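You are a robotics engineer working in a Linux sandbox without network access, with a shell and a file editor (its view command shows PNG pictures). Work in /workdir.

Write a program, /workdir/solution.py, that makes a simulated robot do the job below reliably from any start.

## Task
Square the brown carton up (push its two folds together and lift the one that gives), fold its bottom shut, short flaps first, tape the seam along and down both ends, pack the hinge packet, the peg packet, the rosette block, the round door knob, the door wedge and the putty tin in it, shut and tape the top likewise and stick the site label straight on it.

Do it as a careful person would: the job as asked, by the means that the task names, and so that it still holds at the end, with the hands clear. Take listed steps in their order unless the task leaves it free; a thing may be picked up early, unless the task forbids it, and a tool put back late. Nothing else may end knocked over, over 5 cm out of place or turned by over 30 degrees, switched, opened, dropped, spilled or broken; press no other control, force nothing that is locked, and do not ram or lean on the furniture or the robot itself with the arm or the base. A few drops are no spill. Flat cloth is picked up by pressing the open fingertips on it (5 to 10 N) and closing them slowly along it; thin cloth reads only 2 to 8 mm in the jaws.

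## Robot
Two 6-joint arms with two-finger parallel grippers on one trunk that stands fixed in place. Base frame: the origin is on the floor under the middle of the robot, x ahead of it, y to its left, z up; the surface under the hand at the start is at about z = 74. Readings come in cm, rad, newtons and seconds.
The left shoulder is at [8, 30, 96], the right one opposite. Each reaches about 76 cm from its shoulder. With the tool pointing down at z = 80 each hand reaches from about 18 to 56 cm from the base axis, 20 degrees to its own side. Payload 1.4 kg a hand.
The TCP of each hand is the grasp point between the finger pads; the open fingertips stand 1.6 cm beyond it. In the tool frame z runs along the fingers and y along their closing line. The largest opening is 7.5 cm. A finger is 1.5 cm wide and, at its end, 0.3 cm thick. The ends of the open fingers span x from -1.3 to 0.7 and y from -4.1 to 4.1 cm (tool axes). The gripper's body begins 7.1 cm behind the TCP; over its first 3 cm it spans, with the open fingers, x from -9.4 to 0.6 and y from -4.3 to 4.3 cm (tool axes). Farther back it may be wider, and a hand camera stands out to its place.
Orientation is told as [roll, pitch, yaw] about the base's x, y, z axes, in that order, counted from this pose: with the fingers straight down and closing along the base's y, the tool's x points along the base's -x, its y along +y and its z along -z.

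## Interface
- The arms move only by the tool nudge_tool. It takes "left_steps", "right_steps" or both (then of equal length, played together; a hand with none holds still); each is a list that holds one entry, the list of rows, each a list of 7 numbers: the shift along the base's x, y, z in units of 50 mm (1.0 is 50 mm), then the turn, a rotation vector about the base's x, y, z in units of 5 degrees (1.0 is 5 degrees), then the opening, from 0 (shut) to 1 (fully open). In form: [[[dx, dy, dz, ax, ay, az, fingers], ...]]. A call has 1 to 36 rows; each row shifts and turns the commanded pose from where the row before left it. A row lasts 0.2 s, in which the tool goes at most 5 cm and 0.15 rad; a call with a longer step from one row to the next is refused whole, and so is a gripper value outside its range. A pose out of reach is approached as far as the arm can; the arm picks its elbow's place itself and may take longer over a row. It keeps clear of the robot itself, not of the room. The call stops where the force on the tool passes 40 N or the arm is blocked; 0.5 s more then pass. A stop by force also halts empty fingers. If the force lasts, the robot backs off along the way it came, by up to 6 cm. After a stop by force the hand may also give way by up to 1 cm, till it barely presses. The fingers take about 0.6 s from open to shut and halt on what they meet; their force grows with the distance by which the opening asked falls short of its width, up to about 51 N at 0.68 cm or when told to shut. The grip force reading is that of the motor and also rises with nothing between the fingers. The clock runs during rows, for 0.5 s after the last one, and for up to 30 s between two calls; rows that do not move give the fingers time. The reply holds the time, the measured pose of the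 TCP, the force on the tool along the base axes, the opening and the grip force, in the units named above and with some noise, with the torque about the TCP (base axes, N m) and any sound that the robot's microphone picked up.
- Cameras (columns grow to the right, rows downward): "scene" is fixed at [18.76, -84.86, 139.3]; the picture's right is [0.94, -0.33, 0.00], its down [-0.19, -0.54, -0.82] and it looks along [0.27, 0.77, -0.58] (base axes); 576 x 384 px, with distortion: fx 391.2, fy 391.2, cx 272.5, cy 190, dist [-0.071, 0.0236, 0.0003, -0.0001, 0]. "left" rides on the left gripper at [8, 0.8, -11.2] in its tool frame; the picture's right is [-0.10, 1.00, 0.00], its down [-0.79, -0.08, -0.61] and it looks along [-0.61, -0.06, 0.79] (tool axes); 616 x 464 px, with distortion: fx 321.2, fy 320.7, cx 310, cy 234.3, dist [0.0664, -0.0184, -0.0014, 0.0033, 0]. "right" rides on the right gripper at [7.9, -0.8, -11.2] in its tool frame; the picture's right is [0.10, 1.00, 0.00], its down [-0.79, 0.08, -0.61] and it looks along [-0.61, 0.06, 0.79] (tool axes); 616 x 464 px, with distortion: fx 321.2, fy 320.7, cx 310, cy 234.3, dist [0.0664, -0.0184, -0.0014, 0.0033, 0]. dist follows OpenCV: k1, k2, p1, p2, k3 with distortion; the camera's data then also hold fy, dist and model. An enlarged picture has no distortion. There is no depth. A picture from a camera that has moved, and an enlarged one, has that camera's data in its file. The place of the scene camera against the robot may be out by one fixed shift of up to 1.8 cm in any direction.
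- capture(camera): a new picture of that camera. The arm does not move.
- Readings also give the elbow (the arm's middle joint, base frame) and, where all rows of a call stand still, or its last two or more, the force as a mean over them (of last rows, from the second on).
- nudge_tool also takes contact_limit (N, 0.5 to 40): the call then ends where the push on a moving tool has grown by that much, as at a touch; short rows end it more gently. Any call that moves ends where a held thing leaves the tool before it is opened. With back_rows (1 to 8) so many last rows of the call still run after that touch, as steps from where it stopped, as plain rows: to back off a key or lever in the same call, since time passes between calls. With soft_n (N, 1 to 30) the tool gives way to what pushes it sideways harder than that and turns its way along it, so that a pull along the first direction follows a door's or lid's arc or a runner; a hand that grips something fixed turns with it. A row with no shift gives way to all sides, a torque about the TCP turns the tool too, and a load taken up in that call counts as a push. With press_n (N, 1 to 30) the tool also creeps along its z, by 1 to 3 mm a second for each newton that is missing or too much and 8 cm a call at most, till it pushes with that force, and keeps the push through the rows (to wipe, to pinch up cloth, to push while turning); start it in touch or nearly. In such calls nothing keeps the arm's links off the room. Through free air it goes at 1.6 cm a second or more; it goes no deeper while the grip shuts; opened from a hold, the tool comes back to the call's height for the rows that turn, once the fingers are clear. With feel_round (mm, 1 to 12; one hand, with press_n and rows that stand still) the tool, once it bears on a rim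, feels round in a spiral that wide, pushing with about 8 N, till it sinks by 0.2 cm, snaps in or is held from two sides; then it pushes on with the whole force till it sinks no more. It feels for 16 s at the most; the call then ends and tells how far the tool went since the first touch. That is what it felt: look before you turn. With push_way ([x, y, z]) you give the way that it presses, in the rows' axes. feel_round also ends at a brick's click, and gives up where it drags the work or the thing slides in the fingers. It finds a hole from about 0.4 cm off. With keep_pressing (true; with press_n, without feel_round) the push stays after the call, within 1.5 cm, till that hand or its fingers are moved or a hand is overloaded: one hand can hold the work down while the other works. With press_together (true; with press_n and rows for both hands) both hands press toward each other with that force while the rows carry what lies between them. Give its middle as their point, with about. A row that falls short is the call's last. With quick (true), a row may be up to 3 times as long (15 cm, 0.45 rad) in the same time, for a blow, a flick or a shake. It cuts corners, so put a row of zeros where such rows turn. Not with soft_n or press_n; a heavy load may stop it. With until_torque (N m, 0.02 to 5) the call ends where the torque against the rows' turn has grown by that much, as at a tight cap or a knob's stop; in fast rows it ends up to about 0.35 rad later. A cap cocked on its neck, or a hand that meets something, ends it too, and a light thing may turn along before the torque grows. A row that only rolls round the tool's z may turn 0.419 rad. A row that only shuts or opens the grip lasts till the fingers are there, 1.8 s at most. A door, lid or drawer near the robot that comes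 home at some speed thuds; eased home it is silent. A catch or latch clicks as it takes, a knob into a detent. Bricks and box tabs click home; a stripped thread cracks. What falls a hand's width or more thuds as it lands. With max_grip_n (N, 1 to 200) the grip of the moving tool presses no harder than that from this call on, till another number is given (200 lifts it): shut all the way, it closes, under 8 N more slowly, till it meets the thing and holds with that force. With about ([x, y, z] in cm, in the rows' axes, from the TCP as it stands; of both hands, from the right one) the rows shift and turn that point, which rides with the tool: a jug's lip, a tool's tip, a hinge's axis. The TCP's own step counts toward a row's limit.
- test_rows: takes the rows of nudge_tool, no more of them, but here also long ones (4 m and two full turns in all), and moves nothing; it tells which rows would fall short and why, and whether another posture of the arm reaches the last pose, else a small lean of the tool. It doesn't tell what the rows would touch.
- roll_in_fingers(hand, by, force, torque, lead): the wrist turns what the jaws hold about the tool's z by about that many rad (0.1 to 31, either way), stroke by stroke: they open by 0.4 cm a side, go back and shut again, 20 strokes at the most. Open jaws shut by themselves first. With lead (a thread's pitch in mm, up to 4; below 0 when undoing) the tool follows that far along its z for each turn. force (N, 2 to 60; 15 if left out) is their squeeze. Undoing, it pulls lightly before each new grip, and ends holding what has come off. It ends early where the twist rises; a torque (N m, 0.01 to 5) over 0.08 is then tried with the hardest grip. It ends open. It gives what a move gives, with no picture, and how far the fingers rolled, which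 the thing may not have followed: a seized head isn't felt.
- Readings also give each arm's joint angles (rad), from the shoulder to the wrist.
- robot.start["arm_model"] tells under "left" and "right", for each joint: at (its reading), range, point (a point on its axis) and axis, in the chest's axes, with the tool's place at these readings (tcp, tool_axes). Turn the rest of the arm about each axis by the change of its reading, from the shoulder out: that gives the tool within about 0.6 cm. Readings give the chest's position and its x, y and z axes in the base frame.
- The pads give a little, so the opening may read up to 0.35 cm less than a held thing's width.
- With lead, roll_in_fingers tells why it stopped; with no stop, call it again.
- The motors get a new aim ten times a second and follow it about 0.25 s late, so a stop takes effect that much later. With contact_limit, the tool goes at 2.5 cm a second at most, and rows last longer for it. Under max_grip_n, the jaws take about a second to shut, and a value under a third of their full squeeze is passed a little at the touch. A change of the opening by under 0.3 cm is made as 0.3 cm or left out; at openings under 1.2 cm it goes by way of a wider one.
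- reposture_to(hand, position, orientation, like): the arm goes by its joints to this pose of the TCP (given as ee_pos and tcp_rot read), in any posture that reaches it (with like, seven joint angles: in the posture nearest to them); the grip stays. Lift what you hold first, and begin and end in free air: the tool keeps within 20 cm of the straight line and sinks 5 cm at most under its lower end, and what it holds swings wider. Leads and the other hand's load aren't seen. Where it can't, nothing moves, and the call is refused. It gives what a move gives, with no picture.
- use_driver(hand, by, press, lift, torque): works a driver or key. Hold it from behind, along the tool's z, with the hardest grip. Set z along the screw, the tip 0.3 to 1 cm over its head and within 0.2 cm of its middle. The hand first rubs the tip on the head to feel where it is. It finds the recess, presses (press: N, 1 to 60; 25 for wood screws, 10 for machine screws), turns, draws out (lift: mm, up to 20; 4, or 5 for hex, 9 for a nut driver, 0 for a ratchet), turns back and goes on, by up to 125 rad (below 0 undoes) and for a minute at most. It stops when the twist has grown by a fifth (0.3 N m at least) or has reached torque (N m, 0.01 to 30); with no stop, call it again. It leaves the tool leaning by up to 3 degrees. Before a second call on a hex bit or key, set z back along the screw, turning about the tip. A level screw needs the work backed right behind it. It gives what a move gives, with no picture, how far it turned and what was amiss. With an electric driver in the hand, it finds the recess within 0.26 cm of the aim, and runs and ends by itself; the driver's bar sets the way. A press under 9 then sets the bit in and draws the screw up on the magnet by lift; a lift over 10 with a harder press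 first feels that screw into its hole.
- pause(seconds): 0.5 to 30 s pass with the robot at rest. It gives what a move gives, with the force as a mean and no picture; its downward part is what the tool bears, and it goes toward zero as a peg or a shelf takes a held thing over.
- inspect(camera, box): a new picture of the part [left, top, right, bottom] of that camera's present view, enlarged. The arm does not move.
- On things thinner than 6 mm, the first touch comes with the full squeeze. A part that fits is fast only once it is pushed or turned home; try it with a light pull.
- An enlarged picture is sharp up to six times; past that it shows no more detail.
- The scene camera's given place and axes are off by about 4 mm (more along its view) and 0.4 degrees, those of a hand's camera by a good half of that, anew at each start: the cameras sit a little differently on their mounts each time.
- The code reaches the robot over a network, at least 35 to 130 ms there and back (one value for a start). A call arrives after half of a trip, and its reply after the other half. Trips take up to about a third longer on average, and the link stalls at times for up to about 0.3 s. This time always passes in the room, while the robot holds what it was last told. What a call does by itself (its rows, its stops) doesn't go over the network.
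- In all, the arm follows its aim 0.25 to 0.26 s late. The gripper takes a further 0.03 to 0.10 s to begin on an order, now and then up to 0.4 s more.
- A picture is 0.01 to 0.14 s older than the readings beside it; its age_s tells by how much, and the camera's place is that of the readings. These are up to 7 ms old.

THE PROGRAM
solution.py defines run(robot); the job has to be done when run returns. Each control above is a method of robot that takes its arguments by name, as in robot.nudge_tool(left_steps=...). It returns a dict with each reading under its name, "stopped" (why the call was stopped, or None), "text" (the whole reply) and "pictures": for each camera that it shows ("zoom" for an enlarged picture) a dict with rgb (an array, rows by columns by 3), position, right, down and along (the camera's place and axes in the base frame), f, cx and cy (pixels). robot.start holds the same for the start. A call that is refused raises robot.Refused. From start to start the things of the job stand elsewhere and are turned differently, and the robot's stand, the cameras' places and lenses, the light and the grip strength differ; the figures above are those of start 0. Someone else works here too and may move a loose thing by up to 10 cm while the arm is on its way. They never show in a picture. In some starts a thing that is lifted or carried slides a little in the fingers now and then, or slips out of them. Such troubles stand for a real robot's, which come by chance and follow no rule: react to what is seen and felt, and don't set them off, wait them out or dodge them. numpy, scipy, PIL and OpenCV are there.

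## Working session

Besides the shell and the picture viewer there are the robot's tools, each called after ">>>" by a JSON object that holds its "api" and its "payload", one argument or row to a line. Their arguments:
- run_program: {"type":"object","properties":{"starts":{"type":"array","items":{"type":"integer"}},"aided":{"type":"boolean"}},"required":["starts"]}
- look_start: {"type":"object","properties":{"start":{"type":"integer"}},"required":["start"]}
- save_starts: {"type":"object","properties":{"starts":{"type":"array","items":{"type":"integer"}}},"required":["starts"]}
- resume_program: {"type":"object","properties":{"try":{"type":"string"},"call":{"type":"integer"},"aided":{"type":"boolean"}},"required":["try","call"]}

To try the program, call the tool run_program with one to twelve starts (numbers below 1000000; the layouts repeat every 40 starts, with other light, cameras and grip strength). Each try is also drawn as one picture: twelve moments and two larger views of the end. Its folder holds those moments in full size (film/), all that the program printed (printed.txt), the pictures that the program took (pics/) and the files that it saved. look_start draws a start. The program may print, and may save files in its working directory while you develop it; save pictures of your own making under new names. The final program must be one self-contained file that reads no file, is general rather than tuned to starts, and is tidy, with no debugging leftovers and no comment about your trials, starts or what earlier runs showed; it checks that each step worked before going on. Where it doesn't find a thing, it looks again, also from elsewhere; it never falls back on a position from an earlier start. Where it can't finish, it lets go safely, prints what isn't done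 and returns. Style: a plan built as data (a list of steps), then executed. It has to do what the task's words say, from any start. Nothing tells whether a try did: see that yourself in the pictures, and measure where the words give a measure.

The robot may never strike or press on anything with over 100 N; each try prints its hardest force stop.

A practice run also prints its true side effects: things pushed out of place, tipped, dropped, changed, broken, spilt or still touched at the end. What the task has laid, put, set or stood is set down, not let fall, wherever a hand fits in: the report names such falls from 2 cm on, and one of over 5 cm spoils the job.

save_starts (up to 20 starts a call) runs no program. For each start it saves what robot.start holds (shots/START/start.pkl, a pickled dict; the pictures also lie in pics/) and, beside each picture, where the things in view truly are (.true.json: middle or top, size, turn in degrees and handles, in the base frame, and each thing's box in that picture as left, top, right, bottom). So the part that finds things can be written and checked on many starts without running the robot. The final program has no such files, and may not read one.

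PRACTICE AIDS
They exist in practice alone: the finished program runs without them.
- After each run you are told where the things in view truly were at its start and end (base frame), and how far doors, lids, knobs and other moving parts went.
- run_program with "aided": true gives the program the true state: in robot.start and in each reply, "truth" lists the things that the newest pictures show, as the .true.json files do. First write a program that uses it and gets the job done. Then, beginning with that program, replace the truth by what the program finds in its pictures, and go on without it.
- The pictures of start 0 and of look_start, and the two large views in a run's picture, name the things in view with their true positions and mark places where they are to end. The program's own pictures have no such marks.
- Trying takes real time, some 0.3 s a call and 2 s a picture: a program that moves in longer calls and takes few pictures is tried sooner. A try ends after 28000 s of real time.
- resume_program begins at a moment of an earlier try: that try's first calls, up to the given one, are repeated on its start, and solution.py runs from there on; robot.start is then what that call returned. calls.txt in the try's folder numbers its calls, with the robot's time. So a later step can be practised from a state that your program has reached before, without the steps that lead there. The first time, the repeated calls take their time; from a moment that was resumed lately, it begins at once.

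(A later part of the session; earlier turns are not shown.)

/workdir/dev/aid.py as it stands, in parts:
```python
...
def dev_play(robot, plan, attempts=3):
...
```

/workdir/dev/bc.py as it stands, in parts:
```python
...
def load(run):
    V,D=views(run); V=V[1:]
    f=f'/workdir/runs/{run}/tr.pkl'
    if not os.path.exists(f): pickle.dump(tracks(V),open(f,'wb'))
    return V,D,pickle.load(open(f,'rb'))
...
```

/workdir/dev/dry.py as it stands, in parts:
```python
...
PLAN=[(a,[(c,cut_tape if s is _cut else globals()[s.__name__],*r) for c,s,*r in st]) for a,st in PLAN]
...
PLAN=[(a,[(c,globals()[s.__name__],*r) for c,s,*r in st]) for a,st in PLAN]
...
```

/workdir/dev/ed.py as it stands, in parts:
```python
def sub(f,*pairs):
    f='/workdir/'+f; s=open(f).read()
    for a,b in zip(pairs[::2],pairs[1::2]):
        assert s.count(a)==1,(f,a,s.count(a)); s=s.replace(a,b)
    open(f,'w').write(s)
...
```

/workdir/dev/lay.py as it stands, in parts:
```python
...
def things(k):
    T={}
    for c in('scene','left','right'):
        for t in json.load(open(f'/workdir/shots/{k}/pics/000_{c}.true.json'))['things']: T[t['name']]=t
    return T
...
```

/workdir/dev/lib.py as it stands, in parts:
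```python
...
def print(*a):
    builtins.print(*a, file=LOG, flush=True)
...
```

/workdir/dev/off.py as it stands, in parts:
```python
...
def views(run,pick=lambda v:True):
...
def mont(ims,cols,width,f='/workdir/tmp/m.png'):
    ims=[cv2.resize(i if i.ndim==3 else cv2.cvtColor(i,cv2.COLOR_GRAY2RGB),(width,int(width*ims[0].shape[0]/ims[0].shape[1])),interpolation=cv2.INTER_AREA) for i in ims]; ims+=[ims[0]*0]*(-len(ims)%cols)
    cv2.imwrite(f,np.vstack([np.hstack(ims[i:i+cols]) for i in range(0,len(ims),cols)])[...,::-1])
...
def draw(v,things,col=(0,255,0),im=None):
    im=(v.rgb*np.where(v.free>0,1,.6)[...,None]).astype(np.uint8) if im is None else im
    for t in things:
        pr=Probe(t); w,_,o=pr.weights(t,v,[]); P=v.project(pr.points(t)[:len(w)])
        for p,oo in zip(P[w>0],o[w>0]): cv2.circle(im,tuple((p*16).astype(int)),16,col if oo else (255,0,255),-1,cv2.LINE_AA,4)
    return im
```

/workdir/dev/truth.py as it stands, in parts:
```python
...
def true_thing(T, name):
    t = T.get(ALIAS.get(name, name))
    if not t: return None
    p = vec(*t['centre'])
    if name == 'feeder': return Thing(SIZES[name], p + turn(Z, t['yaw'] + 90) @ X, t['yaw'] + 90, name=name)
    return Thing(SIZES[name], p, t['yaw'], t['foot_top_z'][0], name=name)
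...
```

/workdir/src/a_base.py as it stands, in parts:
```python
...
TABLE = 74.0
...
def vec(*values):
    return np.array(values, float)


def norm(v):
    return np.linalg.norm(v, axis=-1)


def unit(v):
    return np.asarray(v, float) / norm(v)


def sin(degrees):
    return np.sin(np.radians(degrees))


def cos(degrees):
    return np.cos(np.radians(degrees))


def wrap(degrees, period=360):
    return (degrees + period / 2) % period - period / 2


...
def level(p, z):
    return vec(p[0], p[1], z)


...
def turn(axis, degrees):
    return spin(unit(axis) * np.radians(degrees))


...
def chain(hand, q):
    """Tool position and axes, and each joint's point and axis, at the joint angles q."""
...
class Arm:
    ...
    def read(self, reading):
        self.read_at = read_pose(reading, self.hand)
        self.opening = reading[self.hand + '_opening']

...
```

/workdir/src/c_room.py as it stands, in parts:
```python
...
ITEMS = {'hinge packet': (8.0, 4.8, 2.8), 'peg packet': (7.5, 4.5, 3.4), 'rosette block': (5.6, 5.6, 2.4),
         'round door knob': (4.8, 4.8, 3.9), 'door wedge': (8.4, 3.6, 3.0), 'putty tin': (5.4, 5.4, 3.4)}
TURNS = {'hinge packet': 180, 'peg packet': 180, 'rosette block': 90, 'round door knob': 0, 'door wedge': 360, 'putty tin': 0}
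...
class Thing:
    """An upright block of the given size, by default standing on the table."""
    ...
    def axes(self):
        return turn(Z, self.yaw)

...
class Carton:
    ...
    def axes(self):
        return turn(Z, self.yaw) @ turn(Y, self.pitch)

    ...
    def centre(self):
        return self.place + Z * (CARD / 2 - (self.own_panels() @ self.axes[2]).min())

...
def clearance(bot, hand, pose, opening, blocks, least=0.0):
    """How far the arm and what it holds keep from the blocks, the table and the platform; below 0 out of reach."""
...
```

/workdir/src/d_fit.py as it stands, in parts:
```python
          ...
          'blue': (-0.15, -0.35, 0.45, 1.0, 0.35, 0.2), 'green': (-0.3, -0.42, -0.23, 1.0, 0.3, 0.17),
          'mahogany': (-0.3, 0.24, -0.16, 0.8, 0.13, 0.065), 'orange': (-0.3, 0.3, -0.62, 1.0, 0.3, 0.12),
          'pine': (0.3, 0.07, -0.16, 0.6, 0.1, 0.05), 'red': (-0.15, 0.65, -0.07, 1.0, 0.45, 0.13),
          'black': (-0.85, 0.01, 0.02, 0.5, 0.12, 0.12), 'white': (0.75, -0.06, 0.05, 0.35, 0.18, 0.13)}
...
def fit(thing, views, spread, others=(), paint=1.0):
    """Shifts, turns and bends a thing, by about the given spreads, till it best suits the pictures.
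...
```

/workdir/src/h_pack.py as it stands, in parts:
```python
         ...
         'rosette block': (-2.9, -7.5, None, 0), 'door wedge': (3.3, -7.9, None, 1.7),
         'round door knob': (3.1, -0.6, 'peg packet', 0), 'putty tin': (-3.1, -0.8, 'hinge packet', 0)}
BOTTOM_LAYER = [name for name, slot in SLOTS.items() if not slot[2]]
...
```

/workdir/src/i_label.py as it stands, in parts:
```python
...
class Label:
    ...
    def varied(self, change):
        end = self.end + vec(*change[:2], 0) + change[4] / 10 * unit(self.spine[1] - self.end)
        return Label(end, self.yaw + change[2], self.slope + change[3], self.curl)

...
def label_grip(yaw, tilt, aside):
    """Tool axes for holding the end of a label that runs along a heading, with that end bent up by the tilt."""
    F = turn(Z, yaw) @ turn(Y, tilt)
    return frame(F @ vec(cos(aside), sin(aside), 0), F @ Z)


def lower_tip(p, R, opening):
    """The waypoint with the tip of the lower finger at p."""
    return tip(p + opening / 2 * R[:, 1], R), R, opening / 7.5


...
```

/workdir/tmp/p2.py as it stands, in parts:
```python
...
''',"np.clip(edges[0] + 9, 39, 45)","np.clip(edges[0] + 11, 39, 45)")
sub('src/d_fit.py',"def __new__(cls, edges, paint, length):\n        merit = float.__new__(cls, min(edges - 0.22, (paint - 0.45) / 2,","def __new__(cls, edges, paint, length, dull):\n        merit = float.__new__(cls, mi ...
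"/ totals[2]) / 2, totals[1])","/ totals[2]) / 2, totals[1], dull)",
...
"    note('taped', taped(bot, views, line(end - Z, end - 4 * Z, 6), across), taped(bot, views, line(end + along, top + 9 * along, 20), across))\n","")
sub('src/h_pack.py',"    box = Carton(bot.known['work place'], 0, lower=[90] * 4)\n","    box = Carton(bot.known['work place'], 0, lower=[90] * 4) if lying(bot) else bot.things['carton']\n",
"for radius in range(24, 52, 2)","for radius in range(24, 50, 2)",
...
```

```bash
cd /workdir && sed -n '/^class Arm/,$p' src/a_base.py; cat > tmp/w1.py <<'E'
import sys; sys.path.insert(0,'/workdir/dev')
from off import *
V,D=views('100_start3',lambda v:v.camera=='left' and v.tag=='pack_one')
print([round(v.t) for v in V])
pick=[v for v in V if v.arms['left'][1]<7]
mont([draw(v,[]) for v in pick[2:]],3,460)
E
python3 tmp/w1.py
```

```text
class Arm:
    """One arm: where it is meant to be, and the command that brings its soft joints there."""

    def __init__(self, hand, reading):
        self.hand = hand
        self.offset, self.mount, self.table = np.zeros(6), np.zeros(6), None
        self.grip = min(1.0, reading[hand + '_opening'] / 7.5)
        self.read(reading)
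        self.sent, self.astray = self.read_at, False
        self.restart()
        self.hold(None)

    def hold(self, name, spheres=(), load=(0.0, NONE), point=1.2 * Z):
        """Notes what the hand holds: the spheres that fill it, its weight and middle, and its work point, in tool axes."""
        self.holds, self.width, self.load, self.point = name, self.opening, load, point
        self.held = np.reshape(spheres, (-1, 4))

    def has_lost(self, text):
        return self.holds and (f'({self.hand} hand): the held thing left' in text or self.opening < self.width / 2 - 0.05)

    def read(self, reading):
        self.read_at = read_pose(reading, self.hand)
        self.opening = reading[self.hand + '_opening']

    def restart(self):
        self.aim, self.way, self.bias, self.push = self.pose(), np.zeros(6), np.zeros(6), NONE

    def angles(self):
        return joints(self.hand, *self.read_at)[0] + self.offset

    def pose(self):
        return chain(self.hand, self.angles())[:2]

    def tips(self):
        p, R = self.pose()
        return p + 1.6 * R[:, 2]

    def idle(self):
        """The opening for a way through free air."""
        return 0 if self.holds else 1

    def levers(self, q, point):
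        p, R, points, axes = chain(self.hand, q)
        return np.cross(axes, p + R @ point - points) / 100

    def felt(self):
        """The hand's push on its work, from how far the joints trail their command."""
        q = self.angles()
        lag = joints(self.hand, *self.sent)[0] + self.offset - q - SLACK * self.way
        torque = STIFFNESS * lag - self.levers(q, self.load[1])[:, 2] * self.load[0]
        weight = 1 / (STIFFNESS * SLACK + 0.2)
        return np.linalg.lstsq(self.levers(q, self.point) * weight[:, None], torque * weight, rcond=None)[0]

    def command(self, q, push):
        """The pose to ask for; where a joint meets its limit, the others keep the work point in place."""
        torque = self.levers(q, self.point) @ push + self.levers(q, self.load[1])[:, 2] * self.load[0]
        wish = q - self.offset + SLACK * self.way + self.bias + torque / STIFFNESS
        held = np.clip(wish, LIMITS[:, 0], LIMITS[:, 1])
        if np.any(held != wish):
            levers = self.levers(q, self.point).T
            held[:3] += np.linalg.lstsq(levers[:, :3], levers @ (wish - held), rcond=0.08)[0]
        return chain(self.hand, held)[:2]


def swing(hand, start, end, lift=0.0):
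    """Waypoints from one pose to another, evenly through the joints."""
    q0, q1 = joints(hand, *start)[0], joints(hand, *end)[0]
    count = int(np.abs(q1 - q0).max() / 0.12) + 1
    way = []
    for share in np.arange(1, count + 1) / count:
        p, R = chain(hand, q0 + (q1 - q0) * share)[:2]
        way.append((p + Z * lift * np.sin(np.pi * share), R))
    return way


def finely(poses, stages):
    """The stages, with as many between them as keep every row within the robot's longest step."""
    fine = []
    for stage in stages:
        steps = [(p - p0, rotvec(R @ R0.T)) for (p0, R0, *_), (p, R, _) in zip(poses, stage)]
        count = max(int(max(norm(shift) / 4.9, norm(angle) / 0.147)) + 1 for shift, angle in steps)
        fine += [[(p - shift * rest, spin(-angle * rest) @ R, opening) for (p, R, opening), (shift, angle) in zip(stage, steps)]
                 for rest in np.arange(count)[::-1] / count]
        poses = stage
    return fine


def rows_of(start, goals):
    return [np.r_[(p - p0) / 5, np.degrees(rotvec(R @ R0.T)) / 5, opening].tolist()
            for (p0, R0, *_), (p, R, opening) in zip([start, *goals], goals)]


class Bot:
    """The robot, with its readings and pictures put right by what the survey has found."""

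    def __init__(self, robot):
        self.robot = robot
        self.arm = {h: Arm(h, robot.start) for h in HANDS}
        self.left, self.right = self.arm['left'], self.arm['right']
        self.heard = ''
        self.known = {}
        self.things = {}
        self.lost = {}

    def take(self, reply):
        for arm in self.arm.values():
            arm.read(reply)
        self.heard += ''.join(re.findall(r'heard:(.*\w)', reply['text']))
        return reply

    def wait(self, seconds):
        self.take(self.robot.pause(seconds=seconds))

    def send(self, goals):
        """Plays (position, axes, opening) goals for each hand.

        Any stop sets the commands of both hands to their readings. After a harmless one they are taken up again.
        """
        hands, todo, mishaps = list(goals), list(zip(*goals.values())), 0
        while todo:
            arms = [self.arm[h] for h in hands]
            todo = finely([arm.sent for arm in arms], todo)
            size = int(np.ceil(len(todo) / np.ceil(len(todo) / 36)))
            rows = {arm.hand + '_steps': [rows_of(arm.sent, part)] for arm, part in zip(arms, zip(*todo[:size]))}
            reply = self.take(self.robot.nudge_tool(**rows))
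            stop, short = reply['stopped'] or '', 'out of reach' in reply['text']
            cut = re.search(r'row (\d+)', stop or reply['text']) if stop or short else None
            size = min(size, int(cut[1])) if cut else size
            for arm, (p, R, opening) in zip(arms, todo[size - 1]):
                arm.sent, arm.grip = (p, R), opening
                if f'{arm.hand} hand out of reach' in reply['text']:
                    arm.sent, arm.astray = arm.command(arm.angles(), arm.push), True
            if stop:
                still = [arm for arm in self.arm.values() if arm not in arms]
                hands += [arm.hand for arm in still]
                todo = [(*stage, *((*arm.sent, arm.grip) for arm in still)) for stage in todo]
                for arm in self.arm.values():
                    arm.sent = arm.read_at
            emptied = [arm for arm in self.arm.values() if arm.has_lost(reply['text'])]
            mishaps += 3 if stop else bool(cut)
            if emptied or mishaps > 8 or stop and not re.search('left the tool|was blocked;', stop):
                for h in hands:
                    self.arm[h].restart()
                for arm in emptied:
                    self.lose(arm)
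                raise Trouble('a move was stopped')
            todo = todo[size - bool(stop):]

    def lose(self, arm):
        """Notes where a thing has slipped out of a hand."""
        name, (p, R) = arm.holds, arm.pose()
        self.lost[name] = p + R @ arm.load[1]
        arm.hold(None)
        raise Trouble(f'the {name} has slipped from the fingers')

    def move(self, left=None, right=None, step=3.0, turn_step=0.11, rest=0, settle=0):
        """Straight legs through waypoints (position, axes, opening, push); None keeps a value."""
        ways = {h: way for h, way in zip(HANDS, (left, right)) if way is not None}
        goals = {h: [] for h in ways}
        now = {h: (*self.arm[h].aim, self.arm[h].grip, self.arm[h].push) for h in ways}
        q = {h: joints(h, *self.arm[h].aim)[0] for h in ways}
        for k in range(max(len(way) for way in ways.values())):
            given = {h: (*(way[k] if k < len(way) else ()), *[None] * 4) for h, way in ways.items()}
            to = {h: [old if new is None else new for old, new in zip(now[h], given[h])] for h in ways}
            legs = {h: (to[h][0] - now[h][0], rotvec(to[h][1] @ now[h][1].T), to[h][3] - now[h][3]) for h in ways}
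            count = max(int(max(norm(shift) / step, norm(angle) / turn_step, norm(push) / 2.5) - 1e-6) + 1
                        for shift, angle, push in legs.values())
            for h, (shift, angle, push) in legs.items():
                arm = self.arm[h]
                for share in np.arange(1, count + 1) / count:
                    ahead = self.solve(h, now[h][0] + shift * share, spin(angle * share) @ now[h][1], to[h][2])
                    arm.way = np.clip(arm.way + (ahead - q[h]) / 0.002, -1, 1)
                    q[h] = ahead
                    goals[h].append((*arm.command(ahead, now[h][3] + push * share), to[h][2]))
            now = to
        for h in ways:
            goals[h] += goals[h][-1:] * rest
            self.arm[h].aim, self.arm[h].push = tuple(now[h][:2]), now[h][3]
        self.send(goals)
        for _ in range(settle):
            self.settle(ways)

    def regain(self):
        """In free air: gives a hand whose command is no longer known exactly a new one."""
        for arm in self.arm.values():
            if (arm.astray or norm(arm.pose()[0] - arm.aim[0]) > 3) and not norm(arm.push):
                p, R = arm.sent
                try:
                    self.take(self.robot.reposture_to(hand=arm.hand, position=p.tolist(),
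                                                      orientation=Rotation.from_matrix(R @ DOWN).as_euler('xyz').tolist()))
                    arm.astray = False
                except self.robot.Refused:
                    pass

    def solve(self, hand, p, R, opening):
        q, margin = joints(hand, p, R)
        require(margin > -0.2, f'the {hand} hand cannot reach {np.round(p)}')
        return q

    def settle(self, hands):
        """Takes out what friction has left between the aim and the readings."""
        goals = {}
        for h in hands:
            arm = self.arm[h]
            p, R = arm.pose()
            if norm(p - arm.aim[0]) > 0.12 or norm(rotvec(R @ arm.aim[1].T)) > 0.02:
                q = joints(h, *arm.aim)[0]
                gap = np.clip(q - arm.angles(), -0.05, 0.05)
                off = np.abs(gap) > 0.0015
                arm.bias = arm.bias + off * gap * np.where(gap * arm.way > 0, 0.9, 0.4)
                arm.way = np.where(off, np.sign(gap), arm.way)
                goals[h] = [(*arm.command(q, arm.push), arm.grip)] * 2
        if goals:
            self.send(goals)

    def go(self, hand, *way, **options):
        self.move(**{hand: way}, **options)

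    def both(self, way_of, **options):
        self.move(*(way_of(h) for h in HANDS), **options)

    def look(self, hand):
        return View(hand, self.robot.capture(camera=hand)['pictures'][hand], self.arm)
[523, 536, 539, 541, 560, 580, 600, 616, 637, 651, 667, 690, 691, 710, 730, 744, 762, 782, 794]
```

View /workdir/tmp/m.png

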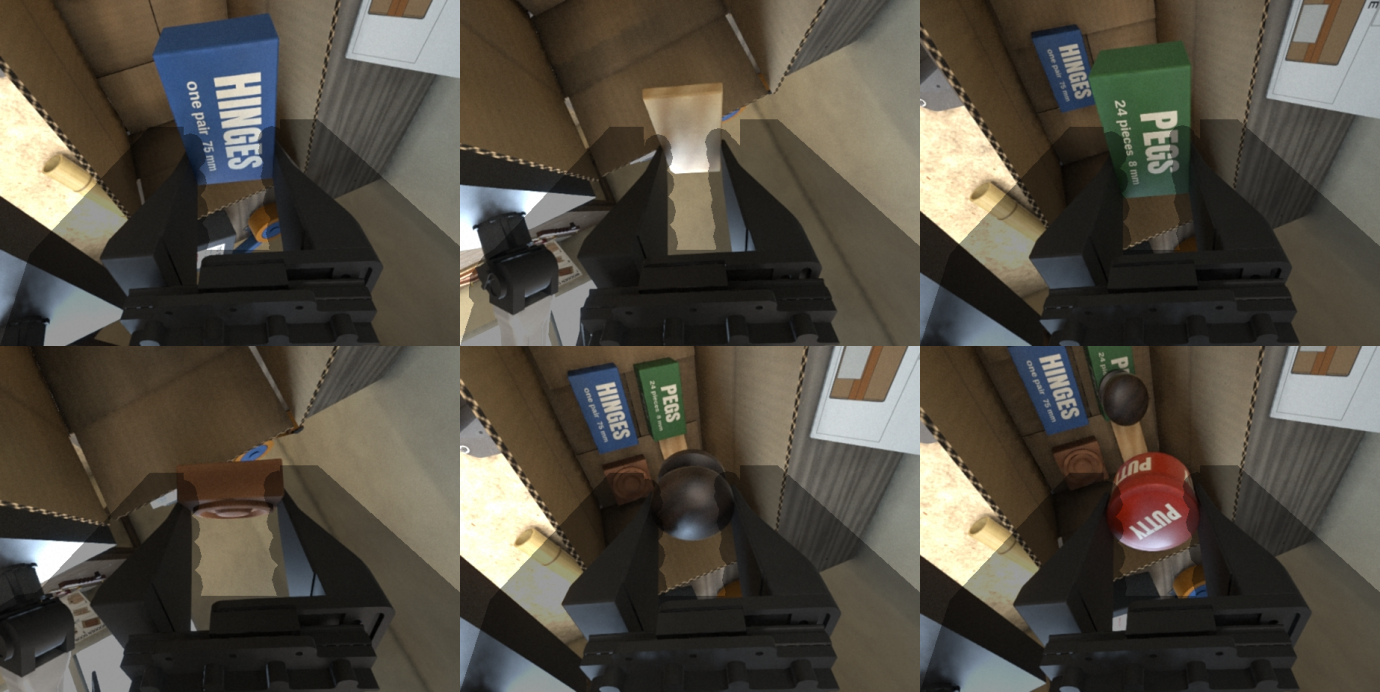

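```bash
cd /workdir && cat > tmp/p1.py <<'E'
import sys; sys.path.insert(0,'/workdir/dev')
from ed import *
sub('d_fit.py',"""'mahogany': (-0.3, 0.24, -0.16, 0.8, 0.13, 0.065), 'orange': (-0.3, 0.3, -0.62, 1.0, 0.3, 0.12),
          'pine': (0.3, 0.07, -0.16, 0.6, 0.1, 0.05), 'red': (-0.15, 0.65, -0.07, 1.0, 0.45, 0.13),""",
"""'mahogany': (-0.15, 0.28, -0.18, 0.9, 0.17, 0.075), 'orange': (-0.25, 0.29, -0.59, 1.0, 0.32, 0.125),
          'pine': (0.35, 0.09, -0.21, 0.75, 0.135, 0.06), 'red': (-0.2, 0.72, -0.1, 1.0, 0.52, 0.16),""")
sub('h_pack.py',"(3.1, -0.6, 'peg packet', 0), 'putty tin': (-3.1, -0.8,","(3.1, 0, 'peg packet', 0), 'putty tin': (-3.1, 0,")
E
cat dev/ed.py; python3 tmp/p1.py; cat > tmp/w5.py <<'E'
import sys; sys.path.insert(0,'/workdir/dev')
from off import *
import multiprocessing as mp
exec(open('/workdir/dev/truth.py').read().split('def spy_gun')[0])
Thing.varied=lambda s,c:Thing(s.size,s.centre+vec(*c[:2],0),wrap(s.yaw+c[2]),s.foot+(c[3]/10 if len(c)>3 else 0),s.name)
def work(run):
    try:
        V,D=views(run,lambda v:v.camera=='left' and v.tag in('pack_one','clear_work_place') and v.arms['left'][1]>7); S=pickle.load(open(f'/workdir/runs/{run}/state.pkl','rb')); tf=[s['known'].get('tf') for s in S.values() if 'tf' in s['known']][0]
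    except Exception as e: return []
    out=[]
    for v in V:
        p,R=chain('left',v.arms['left'][0])[:2]
        for name in ITEMS:
            t=true_thing(v.truth,name)
            if not t or abs(t.foot-74)>.12: continue
            t=Thing(t.size,turn(Z,tf[2])@t.centre+vec(*tf[:2],0),t.yaw+tf[2],name=name)
            if norm((t.centre-p)[:2])>4 or p[2]>85: continue
            g=t.varied([.5,-.5,3*bool(TURNS[name])]); ax=unit(level(t.centre-v.eye,0)); r=[]
            for zs in (0,6):
                f,m=fit(g,[v],[1.5,1.5,6*bool(TURNS[name]),zs]); e=f.centre-t.centre; r+=[e@ax,e@np.cross(Z,ax),e[2],m]
            out.append((name,np.degrees(np.arccos(-R[2,2])),*r))
    return out
runs=[os.path.basename(d) for d in sorted(glob.glob('/workdir/runs/*')) if int(os.path.basename(d)[:3])>=88]
with mp.Pool(2) as p: R=sum(p.map(work,runs),[])
for name in ITEMS:
  for lo,hi in((0,22),(22,90)):
    a=np.array([r[2:] for r in R if r[0]==name and lo<=r[1]<hi])
    if len(a): print(name[:6],lo,len(a),'mean',a.mean(0),'sd',a.std(0),'max',abs(a).max(0)[[0,4,6]],'minm',a.min(0)[[3,7]])
E
time python3 tmp/w5.py
```

```text
def sub(f,*pairs):
    f='/workdir/'+f; s=open(f).read()
    for a,b in zip(pairs[::2],pairs[1::2]):
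        assert s.count(a)==1,(f,a,s.count(a)); s=s.replace(a,b)
    open(f,'w').write(s)
def redo(f,name,text):
    """replace a top-level def"""
    import re
    f='/workdir/'+f; s=open(f).read(); m=re.search(r'^(def|class) '+name+r'\b.*?(?=^\S|\Z)',s,re.S|re.M); assert m,name
    tail=s[m.end():]; open(f,'w').write(s[:m.start()]+text.strip('\n')+('\n\n\n' if tail else '\n')+tail)
Still running in the background as job /tmp/bash_jobs.1000/d43eb426c92b (pid 18240).Traceback (most recent call last):
  File "/workdir/tmp/p1.py", line 3, in <module>
    sub('d_fit.py',"""'mahogany': (-0.3, 0.24, -0.16, 0.8, 0.13, 0.065), 'orange': (-0.3, 0.3, -0.62, 1.0, 0.3, 0.12),
    ~~~^^^^^^^^^^^^^^^^^^^^^^^^^^^^^^^^^^^^^^^^^^^^^^^^^^^^^^^^^^^^^^^^^^^^^^^^^^^^^^^^^^^^^^^^^^^^^^^^^^^^^^^^^^^^^^^
              'pine': (0.3, 0.07, -0.16, 0.6, 0.1, 0.05), 'red': (-0.15, 0.65, -0.07, 1.0, 0.45, 0.13),""",
              ^^^^^^^^^^^^^^^^^^^^^^^^^^^^^^^^^^^^^^^^^^^^^^^^^^^^^^^^^^^^^^^^^^^^^^^^^^^^^^^^^^^^^^^^^^^^^
    """'mahogany': (-0.15, 0.28, -0.18, 0.9, 0.17, 0.075), 'orange': (-0.25, 0.29, -0.59, 1.0, 0.32, 0.125),
    ^^^^^^^^^^^^^^^^^^^^^^^^^^^^^^^^^^^^^^^^^^^^^^^^^^^^^^^^^^^^^^^^^^^^^^^^^^^^^^^^^^^^^^^^^^^^^^^^^^^^^^^^
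              'pine': (0.35, 0.09, -0.21, 0.75, 0.135, 0.06), 'red': (-0.2, 0.72, -0.1, 1.0, 0.52, 0.16),""")
              ^^^^^^^^^^^^^^^^^^^^^^^^^^^^^^^^^^^^^^^^^^^^^^^^^^^^^^^^^^^^^^^^^^^^^^^^^^^^^^^^^^^^^^^^^^^^^^^
  File "/workdir/dev/ed.py", line 2, in sub
    f='/workdir/'+f; s=open(f).read()
                       ~~~~^^^
FileNotFoundError: [Errno 2] No such file or directory: '/workdir/d_fit.py'
Exception in thread Thread-3 (_handle_results):
Traceback (most recent call last):
TypeError: Merit.__new__() missing 3 required positional arguments: 'paint', 'length', and 'dull'
```

```bash
cd /workdir && kill -- -$(cat /tmp/bash_jobs.1000/d43eb426c92b/pid); sed -i "s#f='/workdir/'+f;#f='/workdir/'+f if '/' in f else '/workdir/src/'+f;#" dev/ed.py; python3 tmp/p1.py; sed -i 's/e\[2\],m\]/e[2],float(m)]/' tmp/w5.py; time OMP_NUM_THREADS=1 timeout 300 python3 tmp/w5.py
```

```text
hinge  0 19 mean [ 0.22  0.11  0.    0.27  0.26  0.11 -0.14  0.29] sd [0.25 0.19 0.   0.03 0.25 0.19 0.23 0.02] max [0.87 0.81 0.66] minm [0.2  0.23]
peg pa 0 20 mean [ 0.05  0.01  0.    0.26  0.2   0.01 -0.33  0.28] sd [0.16 0.28 0.   0.02 0.17 0.29 0.26 0.02] max [0.47 0.63 0.76] minm [0.21 0.22]
peg pa 22 2 mean [-0.3  -0.17  0.    0.22  0.16 -0.28 -0.5   0.25] sd [0.03 0.43 0.   0.03 0.26 0.32 0.26 0.02] max [0.33 0.42 0.77] minm [0.19 0.23]
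rosett 22 16 mean [-0.17  0.06  0.    0.22  0.36  0.03 -0.42  0.24] sd [0.58 0.23 0.   0.07 0.34 0.23 0.27 0.07] max [1.47 1.28 0.72] minm [0.08 0.07]
round  0 12 mean [ 0.62 -0.06  0.    0.14  0.61  0.22  0.02  0.16] sd [2.19 0.61 0.   0.07 1.42 0.45 1.41 0.04] max [7.84 5.24 4.58] minm [-0.06  0.1 ]
round  22 5 mean [ 0.01  0.21  0.    0.16  0.26  0.21 -0.2   0.16] sd [0.64 0.12 0.   0.02 0.42 0.12 0.34 0.02] max [1.1  1.1  0.59] minm [0.11 0.13]
door w 0 5 mean [-0.08  0.37  0.    0.23  0.39  0.38 -0.5   0.25] sd [0.14 0.18 0.   0.06 0.22 0.16 0.3  0.06] max [0.33 0.76 1.03] minm [0.17 0.2 ]
door w 22 15 mean [-0.21  0.12  0.    0.23  0.19  0.13 -0.34  0.24] sd [0.37 0.34 0.   0.05 0.35 0.35 0.19 0.05] max [1.06 0.92 0.63] minm [0.14 0.16]
putty  0 11 mean [ 0.02  0.18  0.    0.17  0.28  0.19 -0.43  0.18] sd [0.28 0.16 0.   0.06 0.34 0.17 0.25 0.05] max [0.55 0.87 0.89] minm [0.08 0.11]
putty  22 6 mean [-0.06  0.02  0.    0.07  0.86  0.12  0.28  0.15] sd [0.65 0.2  0.   0.11 0.63 0.34 2.52 0.05] max [1.37 1.96 5.81] minm [-0.18  0.05]
real	0m13.526s
user	0m19.812s
sys	0m0.444s
```

```bash
cd /workdir && cat > tmp/w1.py <<'E'
import sys; sys.path.insert(0,'/workdir/dev')
from off import *
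F=sorted(glob.glob('/workdir/runs/100_start1/pics/*.png'),key=lambda f:int(os.path.basename(f).split('_')[0]))
z=[i for i,f in enumerate(F) if 'zoom' in f][:4]
print([os.path.basename(F[i]) for i in z],os.path.basename(F[z[0]-2]))
ims=[cv2.imread(F[i])[...,::-1] for i in z[:3]]+[cv2.imread(F[i+1])[...,::-1] for i in z[:3]]
mont(ims,3,460)
E
python3 tmp/w1.py; grep -h "<before>\|<under>\|<pinched>" runs/09[0-9]*/log.txt runs/100*/log.txt | cut -c1-95
```

```text
['543_zoom.png', '547_zoom.png', '551_zoom.png', '555_zoom.png'] 537_right.png
   <before> t=111 tips [ 35.7 -50.2  81.1] op 5.19 [ 40.4 -49.7  81.5] yaw 0.27 tilt 0 [81.4, 8
   <under> t=114 tips [ 39.  -50.3  83.2] op 5.19 [ 40.7 -49.7  82.6] yaw 0.27 tilt 0 [81.5, 83
   <pinched> t=116 tips [ 37.3 -50.4  82.4] op 0.03 [ 40.5 -49.8  83.2] yaw 2.27 tilt 1 [81.5, 
   <before> t=1061 tips [ 34.1 -50.3  81.9] op 2.91 [ 40.6 -49.7  81.5] yaw 0.36 tilt 0 [81.4, 
   <under> t=1064 tips [ 37.5 -50.7  83.6] op 2.91 [ 40.7 -49.7  82.3] yaw 0.36 tilt 0 [81.5, 8
   <pinched> t=1066 tips [ 36.6 -50.6  82.3] op 0.03 [ 40.7 -49.5  82.3] yaw 1.36 tilt 1 [81.5,
   <before> t=1176 tips [ 27.5 -45.5  80.9] op 5.18 [ 31.6 -47.7  81.5] yaw -32.93 tilt 0 [81.4
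   <under> t=1179 tips [ 30.  -47.2  83. ] op 5.18 [ 31.8 -47.8  82.4] yaw -32.93 tilt 0 [81.5,
   <pinched> t=1181 tips [ 29.2 -46.8  82.9] op 0.03 [ 32.3 -48.1  83.2] yaw -32.93 tilt 3 [81.
   <before> t=1448 tips [ 45.4 -34.5  81.8] op 3.0 [ 51.5 -33.7  81.5] yaw 1.21 tilt 0 [81.4, 8
   <under> t=1451 tips [ 48.6 -34.6  83.5] op 3.0 [ 51.6 -33.7  82.3] yaw 1.21 tilt 0 [81.5, 83
   <pinched> t=1453 tips [ 47.7 -34.5  82.4] op 0.03 [ 51.7 -33.7  82.4] yaw 2.21 tilt 0 [81.5,
   <before> t=1064 tips [ 46.7 -45.9  82.2] op 2.93 [ 52.6 -47.7  81.5] yaw -19.87 tilt 0 [81.4
   <under> t=1067 tips [ 49.9 -46.9  83.7] op 2.93 [ 52.6 -47.7  81.5] yaw -19.87 tilt 0 [81.4,
   <pinched> t=1069 tips [ 48.8 -46.5  81.9] op 0.0 [ 52.6 -47.7  81.5] yaw -19.87 tilt 0 [81.4
   <before> t=1165 tips [ 44.8 -42.7  82. ] op 3.04 [ 52.2 -42.2  81.5] yaw -2.04 tilt 0 [81.4,
   <under> t=1168 tips [ 47.9 -42.9  83.5] op 3.04 [ 52.2 -42.2  82. ] yaw -2.04 tilt 0 [81.5, 
   <pinched> t=1170 tips [ 47.5 -42.8  82.8] op 0.02 [ 52.4 -42.2  82.5] yaw -2.04 tilt 0 [81.5
   <before> t=1186 tips [ 36.1 -44.3  81.6] op 2.88 [ 43.1 -43.9  81.5] yaw 2.32 tilt 0 [81.4, 
   <under> t=1189 tips [ 39.5 -44.7  83.3] op 2.88 [ 43.2 -43.9  82.3] yaw 2.32 tilt 0 [81.5, 8
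   <pinched> t=1191 tips [ 38.8 -44.3  81.9] op 0.02 [ 43.2 -43.9  82.3] yaw 2.32 tilt 0 [81.5,
   <before> t=1059 tips [ 34.1 -32.3  81.3] op 3.68 [ 39.9 -32.4  81.5] yaw -4.9 tilt 0 [81.4, 
   <under> t=1062 tips [ 37.1 -32.6  83.1] op 3.68 [ 40.1 -32.4  82.3] yaw -4.9 tilt 0 [81.5, 8
   <pinched> t=1064 tips [ 36.6 -32.4  82.6] op 0.03 [ 40.4 -32.5  82.8] yaw -3.9 tilt 1 [81.5,
```

View /workdir/tmp/m.png

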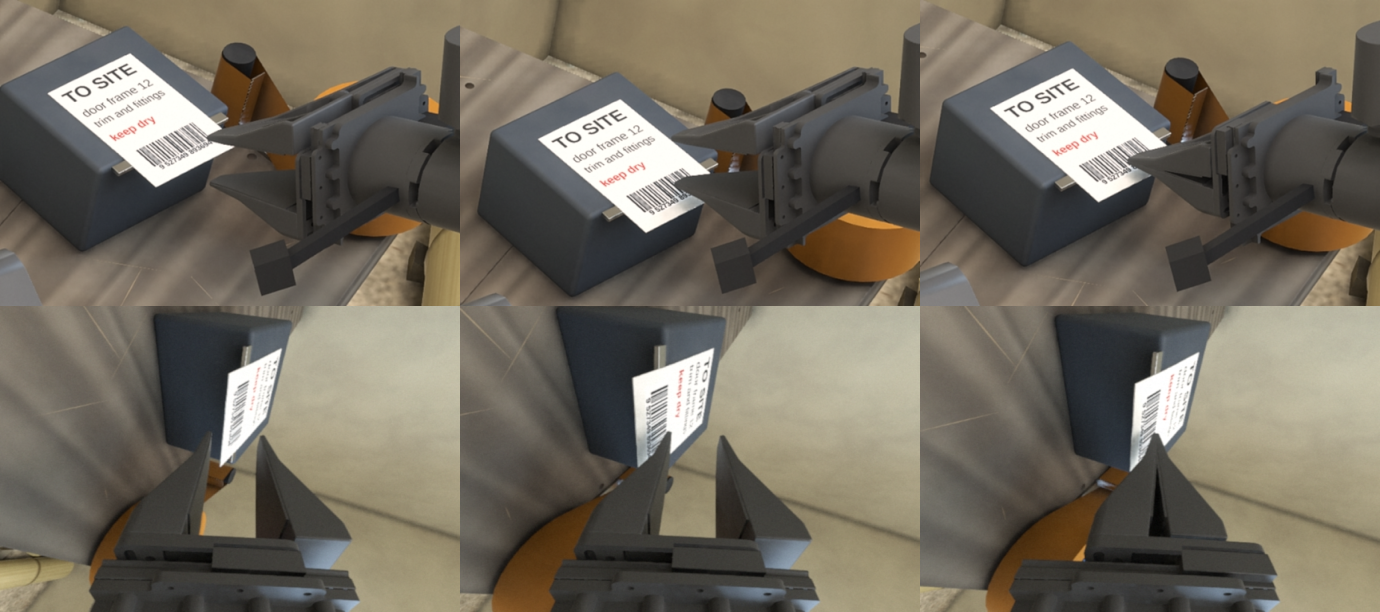

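```bash
cd /workdir && cat > tmp/xl.py <<'E'
_tl=take_label
def probe(bot):
    def stages(tilt, aside):
        feeder = bot.things['feeder']
        ahead, R = feeder.axes[:, 0], label_grip(feeder.yaw, tilt, aside)
        end = level(feeder.centre - 6.7 * ahead, TABLE + 7.5)
        below = (1.5 * sin(tilt) + 0.8 * cos(tilt)) * Z
        offsets = -1.5 * ahead - below, 1.5 * cos(tilt) * ahead - below, 1.5 * ahead + 0.2 * Z
        return [lower_tip(end + offset, R, 3 / cos(tilt)) for offset in offsets]
    out=[]
    for gun in (bot.things['gun'],bot.known['home of the gun']):
        m=lambda g:min(2.5,*(clearance(bot,'right',(p,R),7.5*o,[gun]) for p,R,o in stages(*g)))
        for asides in ((0,15),(0,15,-15,30,-30)):
            g=max([(t,a) for t in range(25,70,5) for a in asides],key=m); out.append(f'{m(g):.1f}@{g}')
    builtins.print('  ',K,'LBL',*out,bot.things['feeder'].centre[:2].round())
def run(robot): dev_play(robot, [*PLAN[:4],('x',[(always,probe)])])
E
(python3 dev/dry.py tmp/xl.py 0 1 2 3 4 5 6 7 8 9 >tmp/d1.txt 2>&1 & python3 dev/dry.py tmp/xl.py 10 11 12 13 14 15 16 17 18 19 > tmp/d2.txt 2>&1; wait); cat tmp/d1.txt tmp/d2.txt | grep "LBL\|Error"; cat src/f_turn.py
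```

```text
   0 LBL 2.5@(55, 15) 2.5@(35, 30) 2.5@(25, 0) 2.5@(25, 0) [ 43. -50.]
   1 LBL 0.0@(25, 0) 0.0@(25, 0) 2.5@(25, 0) 2.5@(25, 0) [ 53. -49.]
   2 LBL 2.3@(65, 0) 2.5@(25, -30) 2.5@(25, 0) 2.5@(25, 0) [ 53. -35.]
   3 LBL 2.5@(65, 0) 2.5@(65, 0) 2.5@(65, 0) 2.5@(65, 0) [ 33. -44.]
   4 LBL 0.0@(25, 0) 0.2@(65, -30) 2.5@(25, 15) 2.5@(25, 15) [ 43. -45.]
   5 LBL 1.9@(65, 0) 2.4@(65, -30) 2.5@(35, 15) 2.5@(30, 30) [ 42. -31.]
   6 LBL 2.5@(25, 0) 2.5@(25, 0) 2.5@(25, 0) 2.5@(25, 0) [ 50. -44.]
   7 LBL 2.5@(45, 15) 2.5@(45, 15) 2.5@(45, 15) 2.5@(45, 15) [ 38. -30.]
   8 LBL 2.5@(25, 0) 2.5@(25, 0) 2.5@(25, 0) 2.5@(25, 0) [ 49. -48.]
   9 LBL 2.5@(65, 15) 2.5@(65, 15) 2.5@(25, 0) 2.5@(25, 0) [ 64. -32.]
   10 LBL 2.5@(45, 0) 2.5@(40, -15) 2.5@(25, 0) 2.5@(25, 0) [ 53. -42.]
   11 LBL 2.5@(40, 0) 2.5@(40, 0) 2.5@(40, 0) 2.5@(40, 0) [ 38. -39.]
   12 LBL 2.5@(55, 0) 2.5@(55, 0) 2.5@(25, 0) 2.5@(25, 0) [ 49. -47.]
   13 LBL 0.9@(65, 0) 1.4@(65, -30) 2.5@(25, 15) 2.5@(25, 15) [ 46. -53.]
   14 LBL 2.5@(40, 15) 2.5@(25, 30) 2.5@(40, 15) 2.5@(25, 30) [ 31. -48.]
   15 LBL 1.5@(65, 0) 2.5@(45, -30) 2.5@(25, 0) 2.5@(25, 0) [ 49. -39.]
   16 LBL 1.0@(65, 0) 1.2@(65, -30) 2.5@(30, 0) 2.5@(25, 30) [ 47. -42.]
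   17 LBL 2.5@(65, 15) 2.5@(60, 30) 2.5@(65, 15) 2.5@(60, 30) [ 34. -47.]
   18 LBL 0.7@(65, 0) 0.8@(65, -30) 2.5@(25, 0) 2.5@(25, 0) [ 51. -38.]
KeyError: 'site label'


# ---------------------------------------------------------------- turning the carton

def swivel(bot, half, lever, first, degrees, place):
    """Turns the shut carton on the table: two fingers push opposite walls, each near one end of its wall."""
    box = bot.things['carton']
    top = box.centre[2] + WALL + CARD

    def stage(hand, share, push=0.0, away=0.0, up=0.0):
        out = turn(Z, first + degrees * share) @ X * SIDE[hand]
        edge = box.place + (place - box.place) * share + out * (half + CARD / 2 + away)
        edge = level(edge + np.cross(Z, out) * lever * np.sign(degrees), top + up)
        offset = edge - vec(6, 30 * SIDE[hand], top)
        R = rpy(0, -np.clip(2 * (norm(offset) - 37), 15, 35) - 1.5 * up, heading(offset))
        return against(edge, -out, R, 2.5), R, 0, -push * out

    travel(bot, **{h: stage(h, 0, away=1.6, up=5)[:3] for h in HANDS})
    bot.both(lambda h: [stage(h, 0, away=1.6), stage(h, 0)], step=2)
    count = int(abs(degrees) / 10) + 4
    bot.both(lambda h: [stage(h, share, 1.5) for share in line(0, 1, count + 1)[1:]], step=1.5, rest=1)
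    spy(bot, 'swivel')
    bot.both(lambda h: [stage(h, 1, away=1.5), stage(h, 1, away=2, up=5)], step=2)
    bot.things['carton'] = box.but(place=place, yaw=box.yaw + degrees)
    find(bot, 'carton')


def swap_ends(bot):
    """From now on the carton counts as straight when it has been turned end for end."""
    bot.things['carton'] = bot.things['carton'].but(yaw=bot.things['carton'].yaw - 180)


def set_straight(bot):
    """Turns and slides the shut carton till it stands straight at the taping place."""
    place = taping_place(bot)
    for _ in range(5):
        box = bot.things['carton']
        if abs(box.yaw) < 11 and norm(box.place - place) < 4:
            return
        if box.yaw < -100:
            swivel(bot, SHORT, 8, box.yaw + 180, -80 - box.yaw, place)
        else:
            swivel(bot, LONG, 5.5, box.yaw + 90, -box.yaw, place)
    raise Trouble('the carton does not come to stand straight')


def lay_over(bot):
    """Lays the carton on its far wall. Two fingertips nip it by the near edges of its end walls and lift it,
    so that it swings round between them till its open end faces the robot."""
    box = bot.things['carton']
    goal = box.but(place=vec(max(43, bot.known['work place'][0] - 1), -1, TABLE), yaw=0.0, pitch=90.0)
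    nip = vec(-6.8, 0, -1.3)
    start, end = (at.centre + at.axes @ nip for at in (box, goal))

    def stage(hand, share, height, push=0.0, away=0.0):
        F = turn(Z, box.yaw * (1 - share))
        out, ahead = F @ Y * SIDE[hand], F @ turn(Y, 35 + 35 * share) @ X
        R = frame(ahead * cos(40) - out * sin(40), SIDE[hand] * (ahead * sin(40) + out * cos(40)))
        return tip(level(start + (end - start) * share, height) + out * (LONG + CARD + 0.25 + away), R), R, 0, -push * out

    travel(bot, **{h: stage(h, 0, start[2] + 2, away=3)[:3] for h in HANDS})
    bot.both(lambda h: [stage(h, 0, start[2], away=0.8)], settle=2)
    bot.both(lambda h: [stage(h, 0, start[2]), stage(h, 0, start[2], 7.5)], step=0.6)
    spy(bot, 'nip', HANDS)
    bot.both(lambda h: [stage(h, 0.5, TABLE + 18, 7.5)], step=1)
    spy(bot, 'half', HANDS)
    bot.both(lambda h: [stage(h, 1, TABLE + 21, 7.5)], step=0.5, rest=6)
    spy(bot, 'hang', HANDS)
    bot.both(lambda h: [stage(h, 1, end[2] - 0.5, 7.5), stage(h, 1, end[2] - 0.5), stage(h, 1, end[2], away=1.5)], step=0.6)
    bot.both(lambda h: [stage(h, 1, end[2] + 4, away=3)])
    bot.things['carton'] = goal.but(pitch=-90.0, skew=-box.skew, upper=box.lower, lower=[90] * 4)
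    find(bot, 'carton')
```

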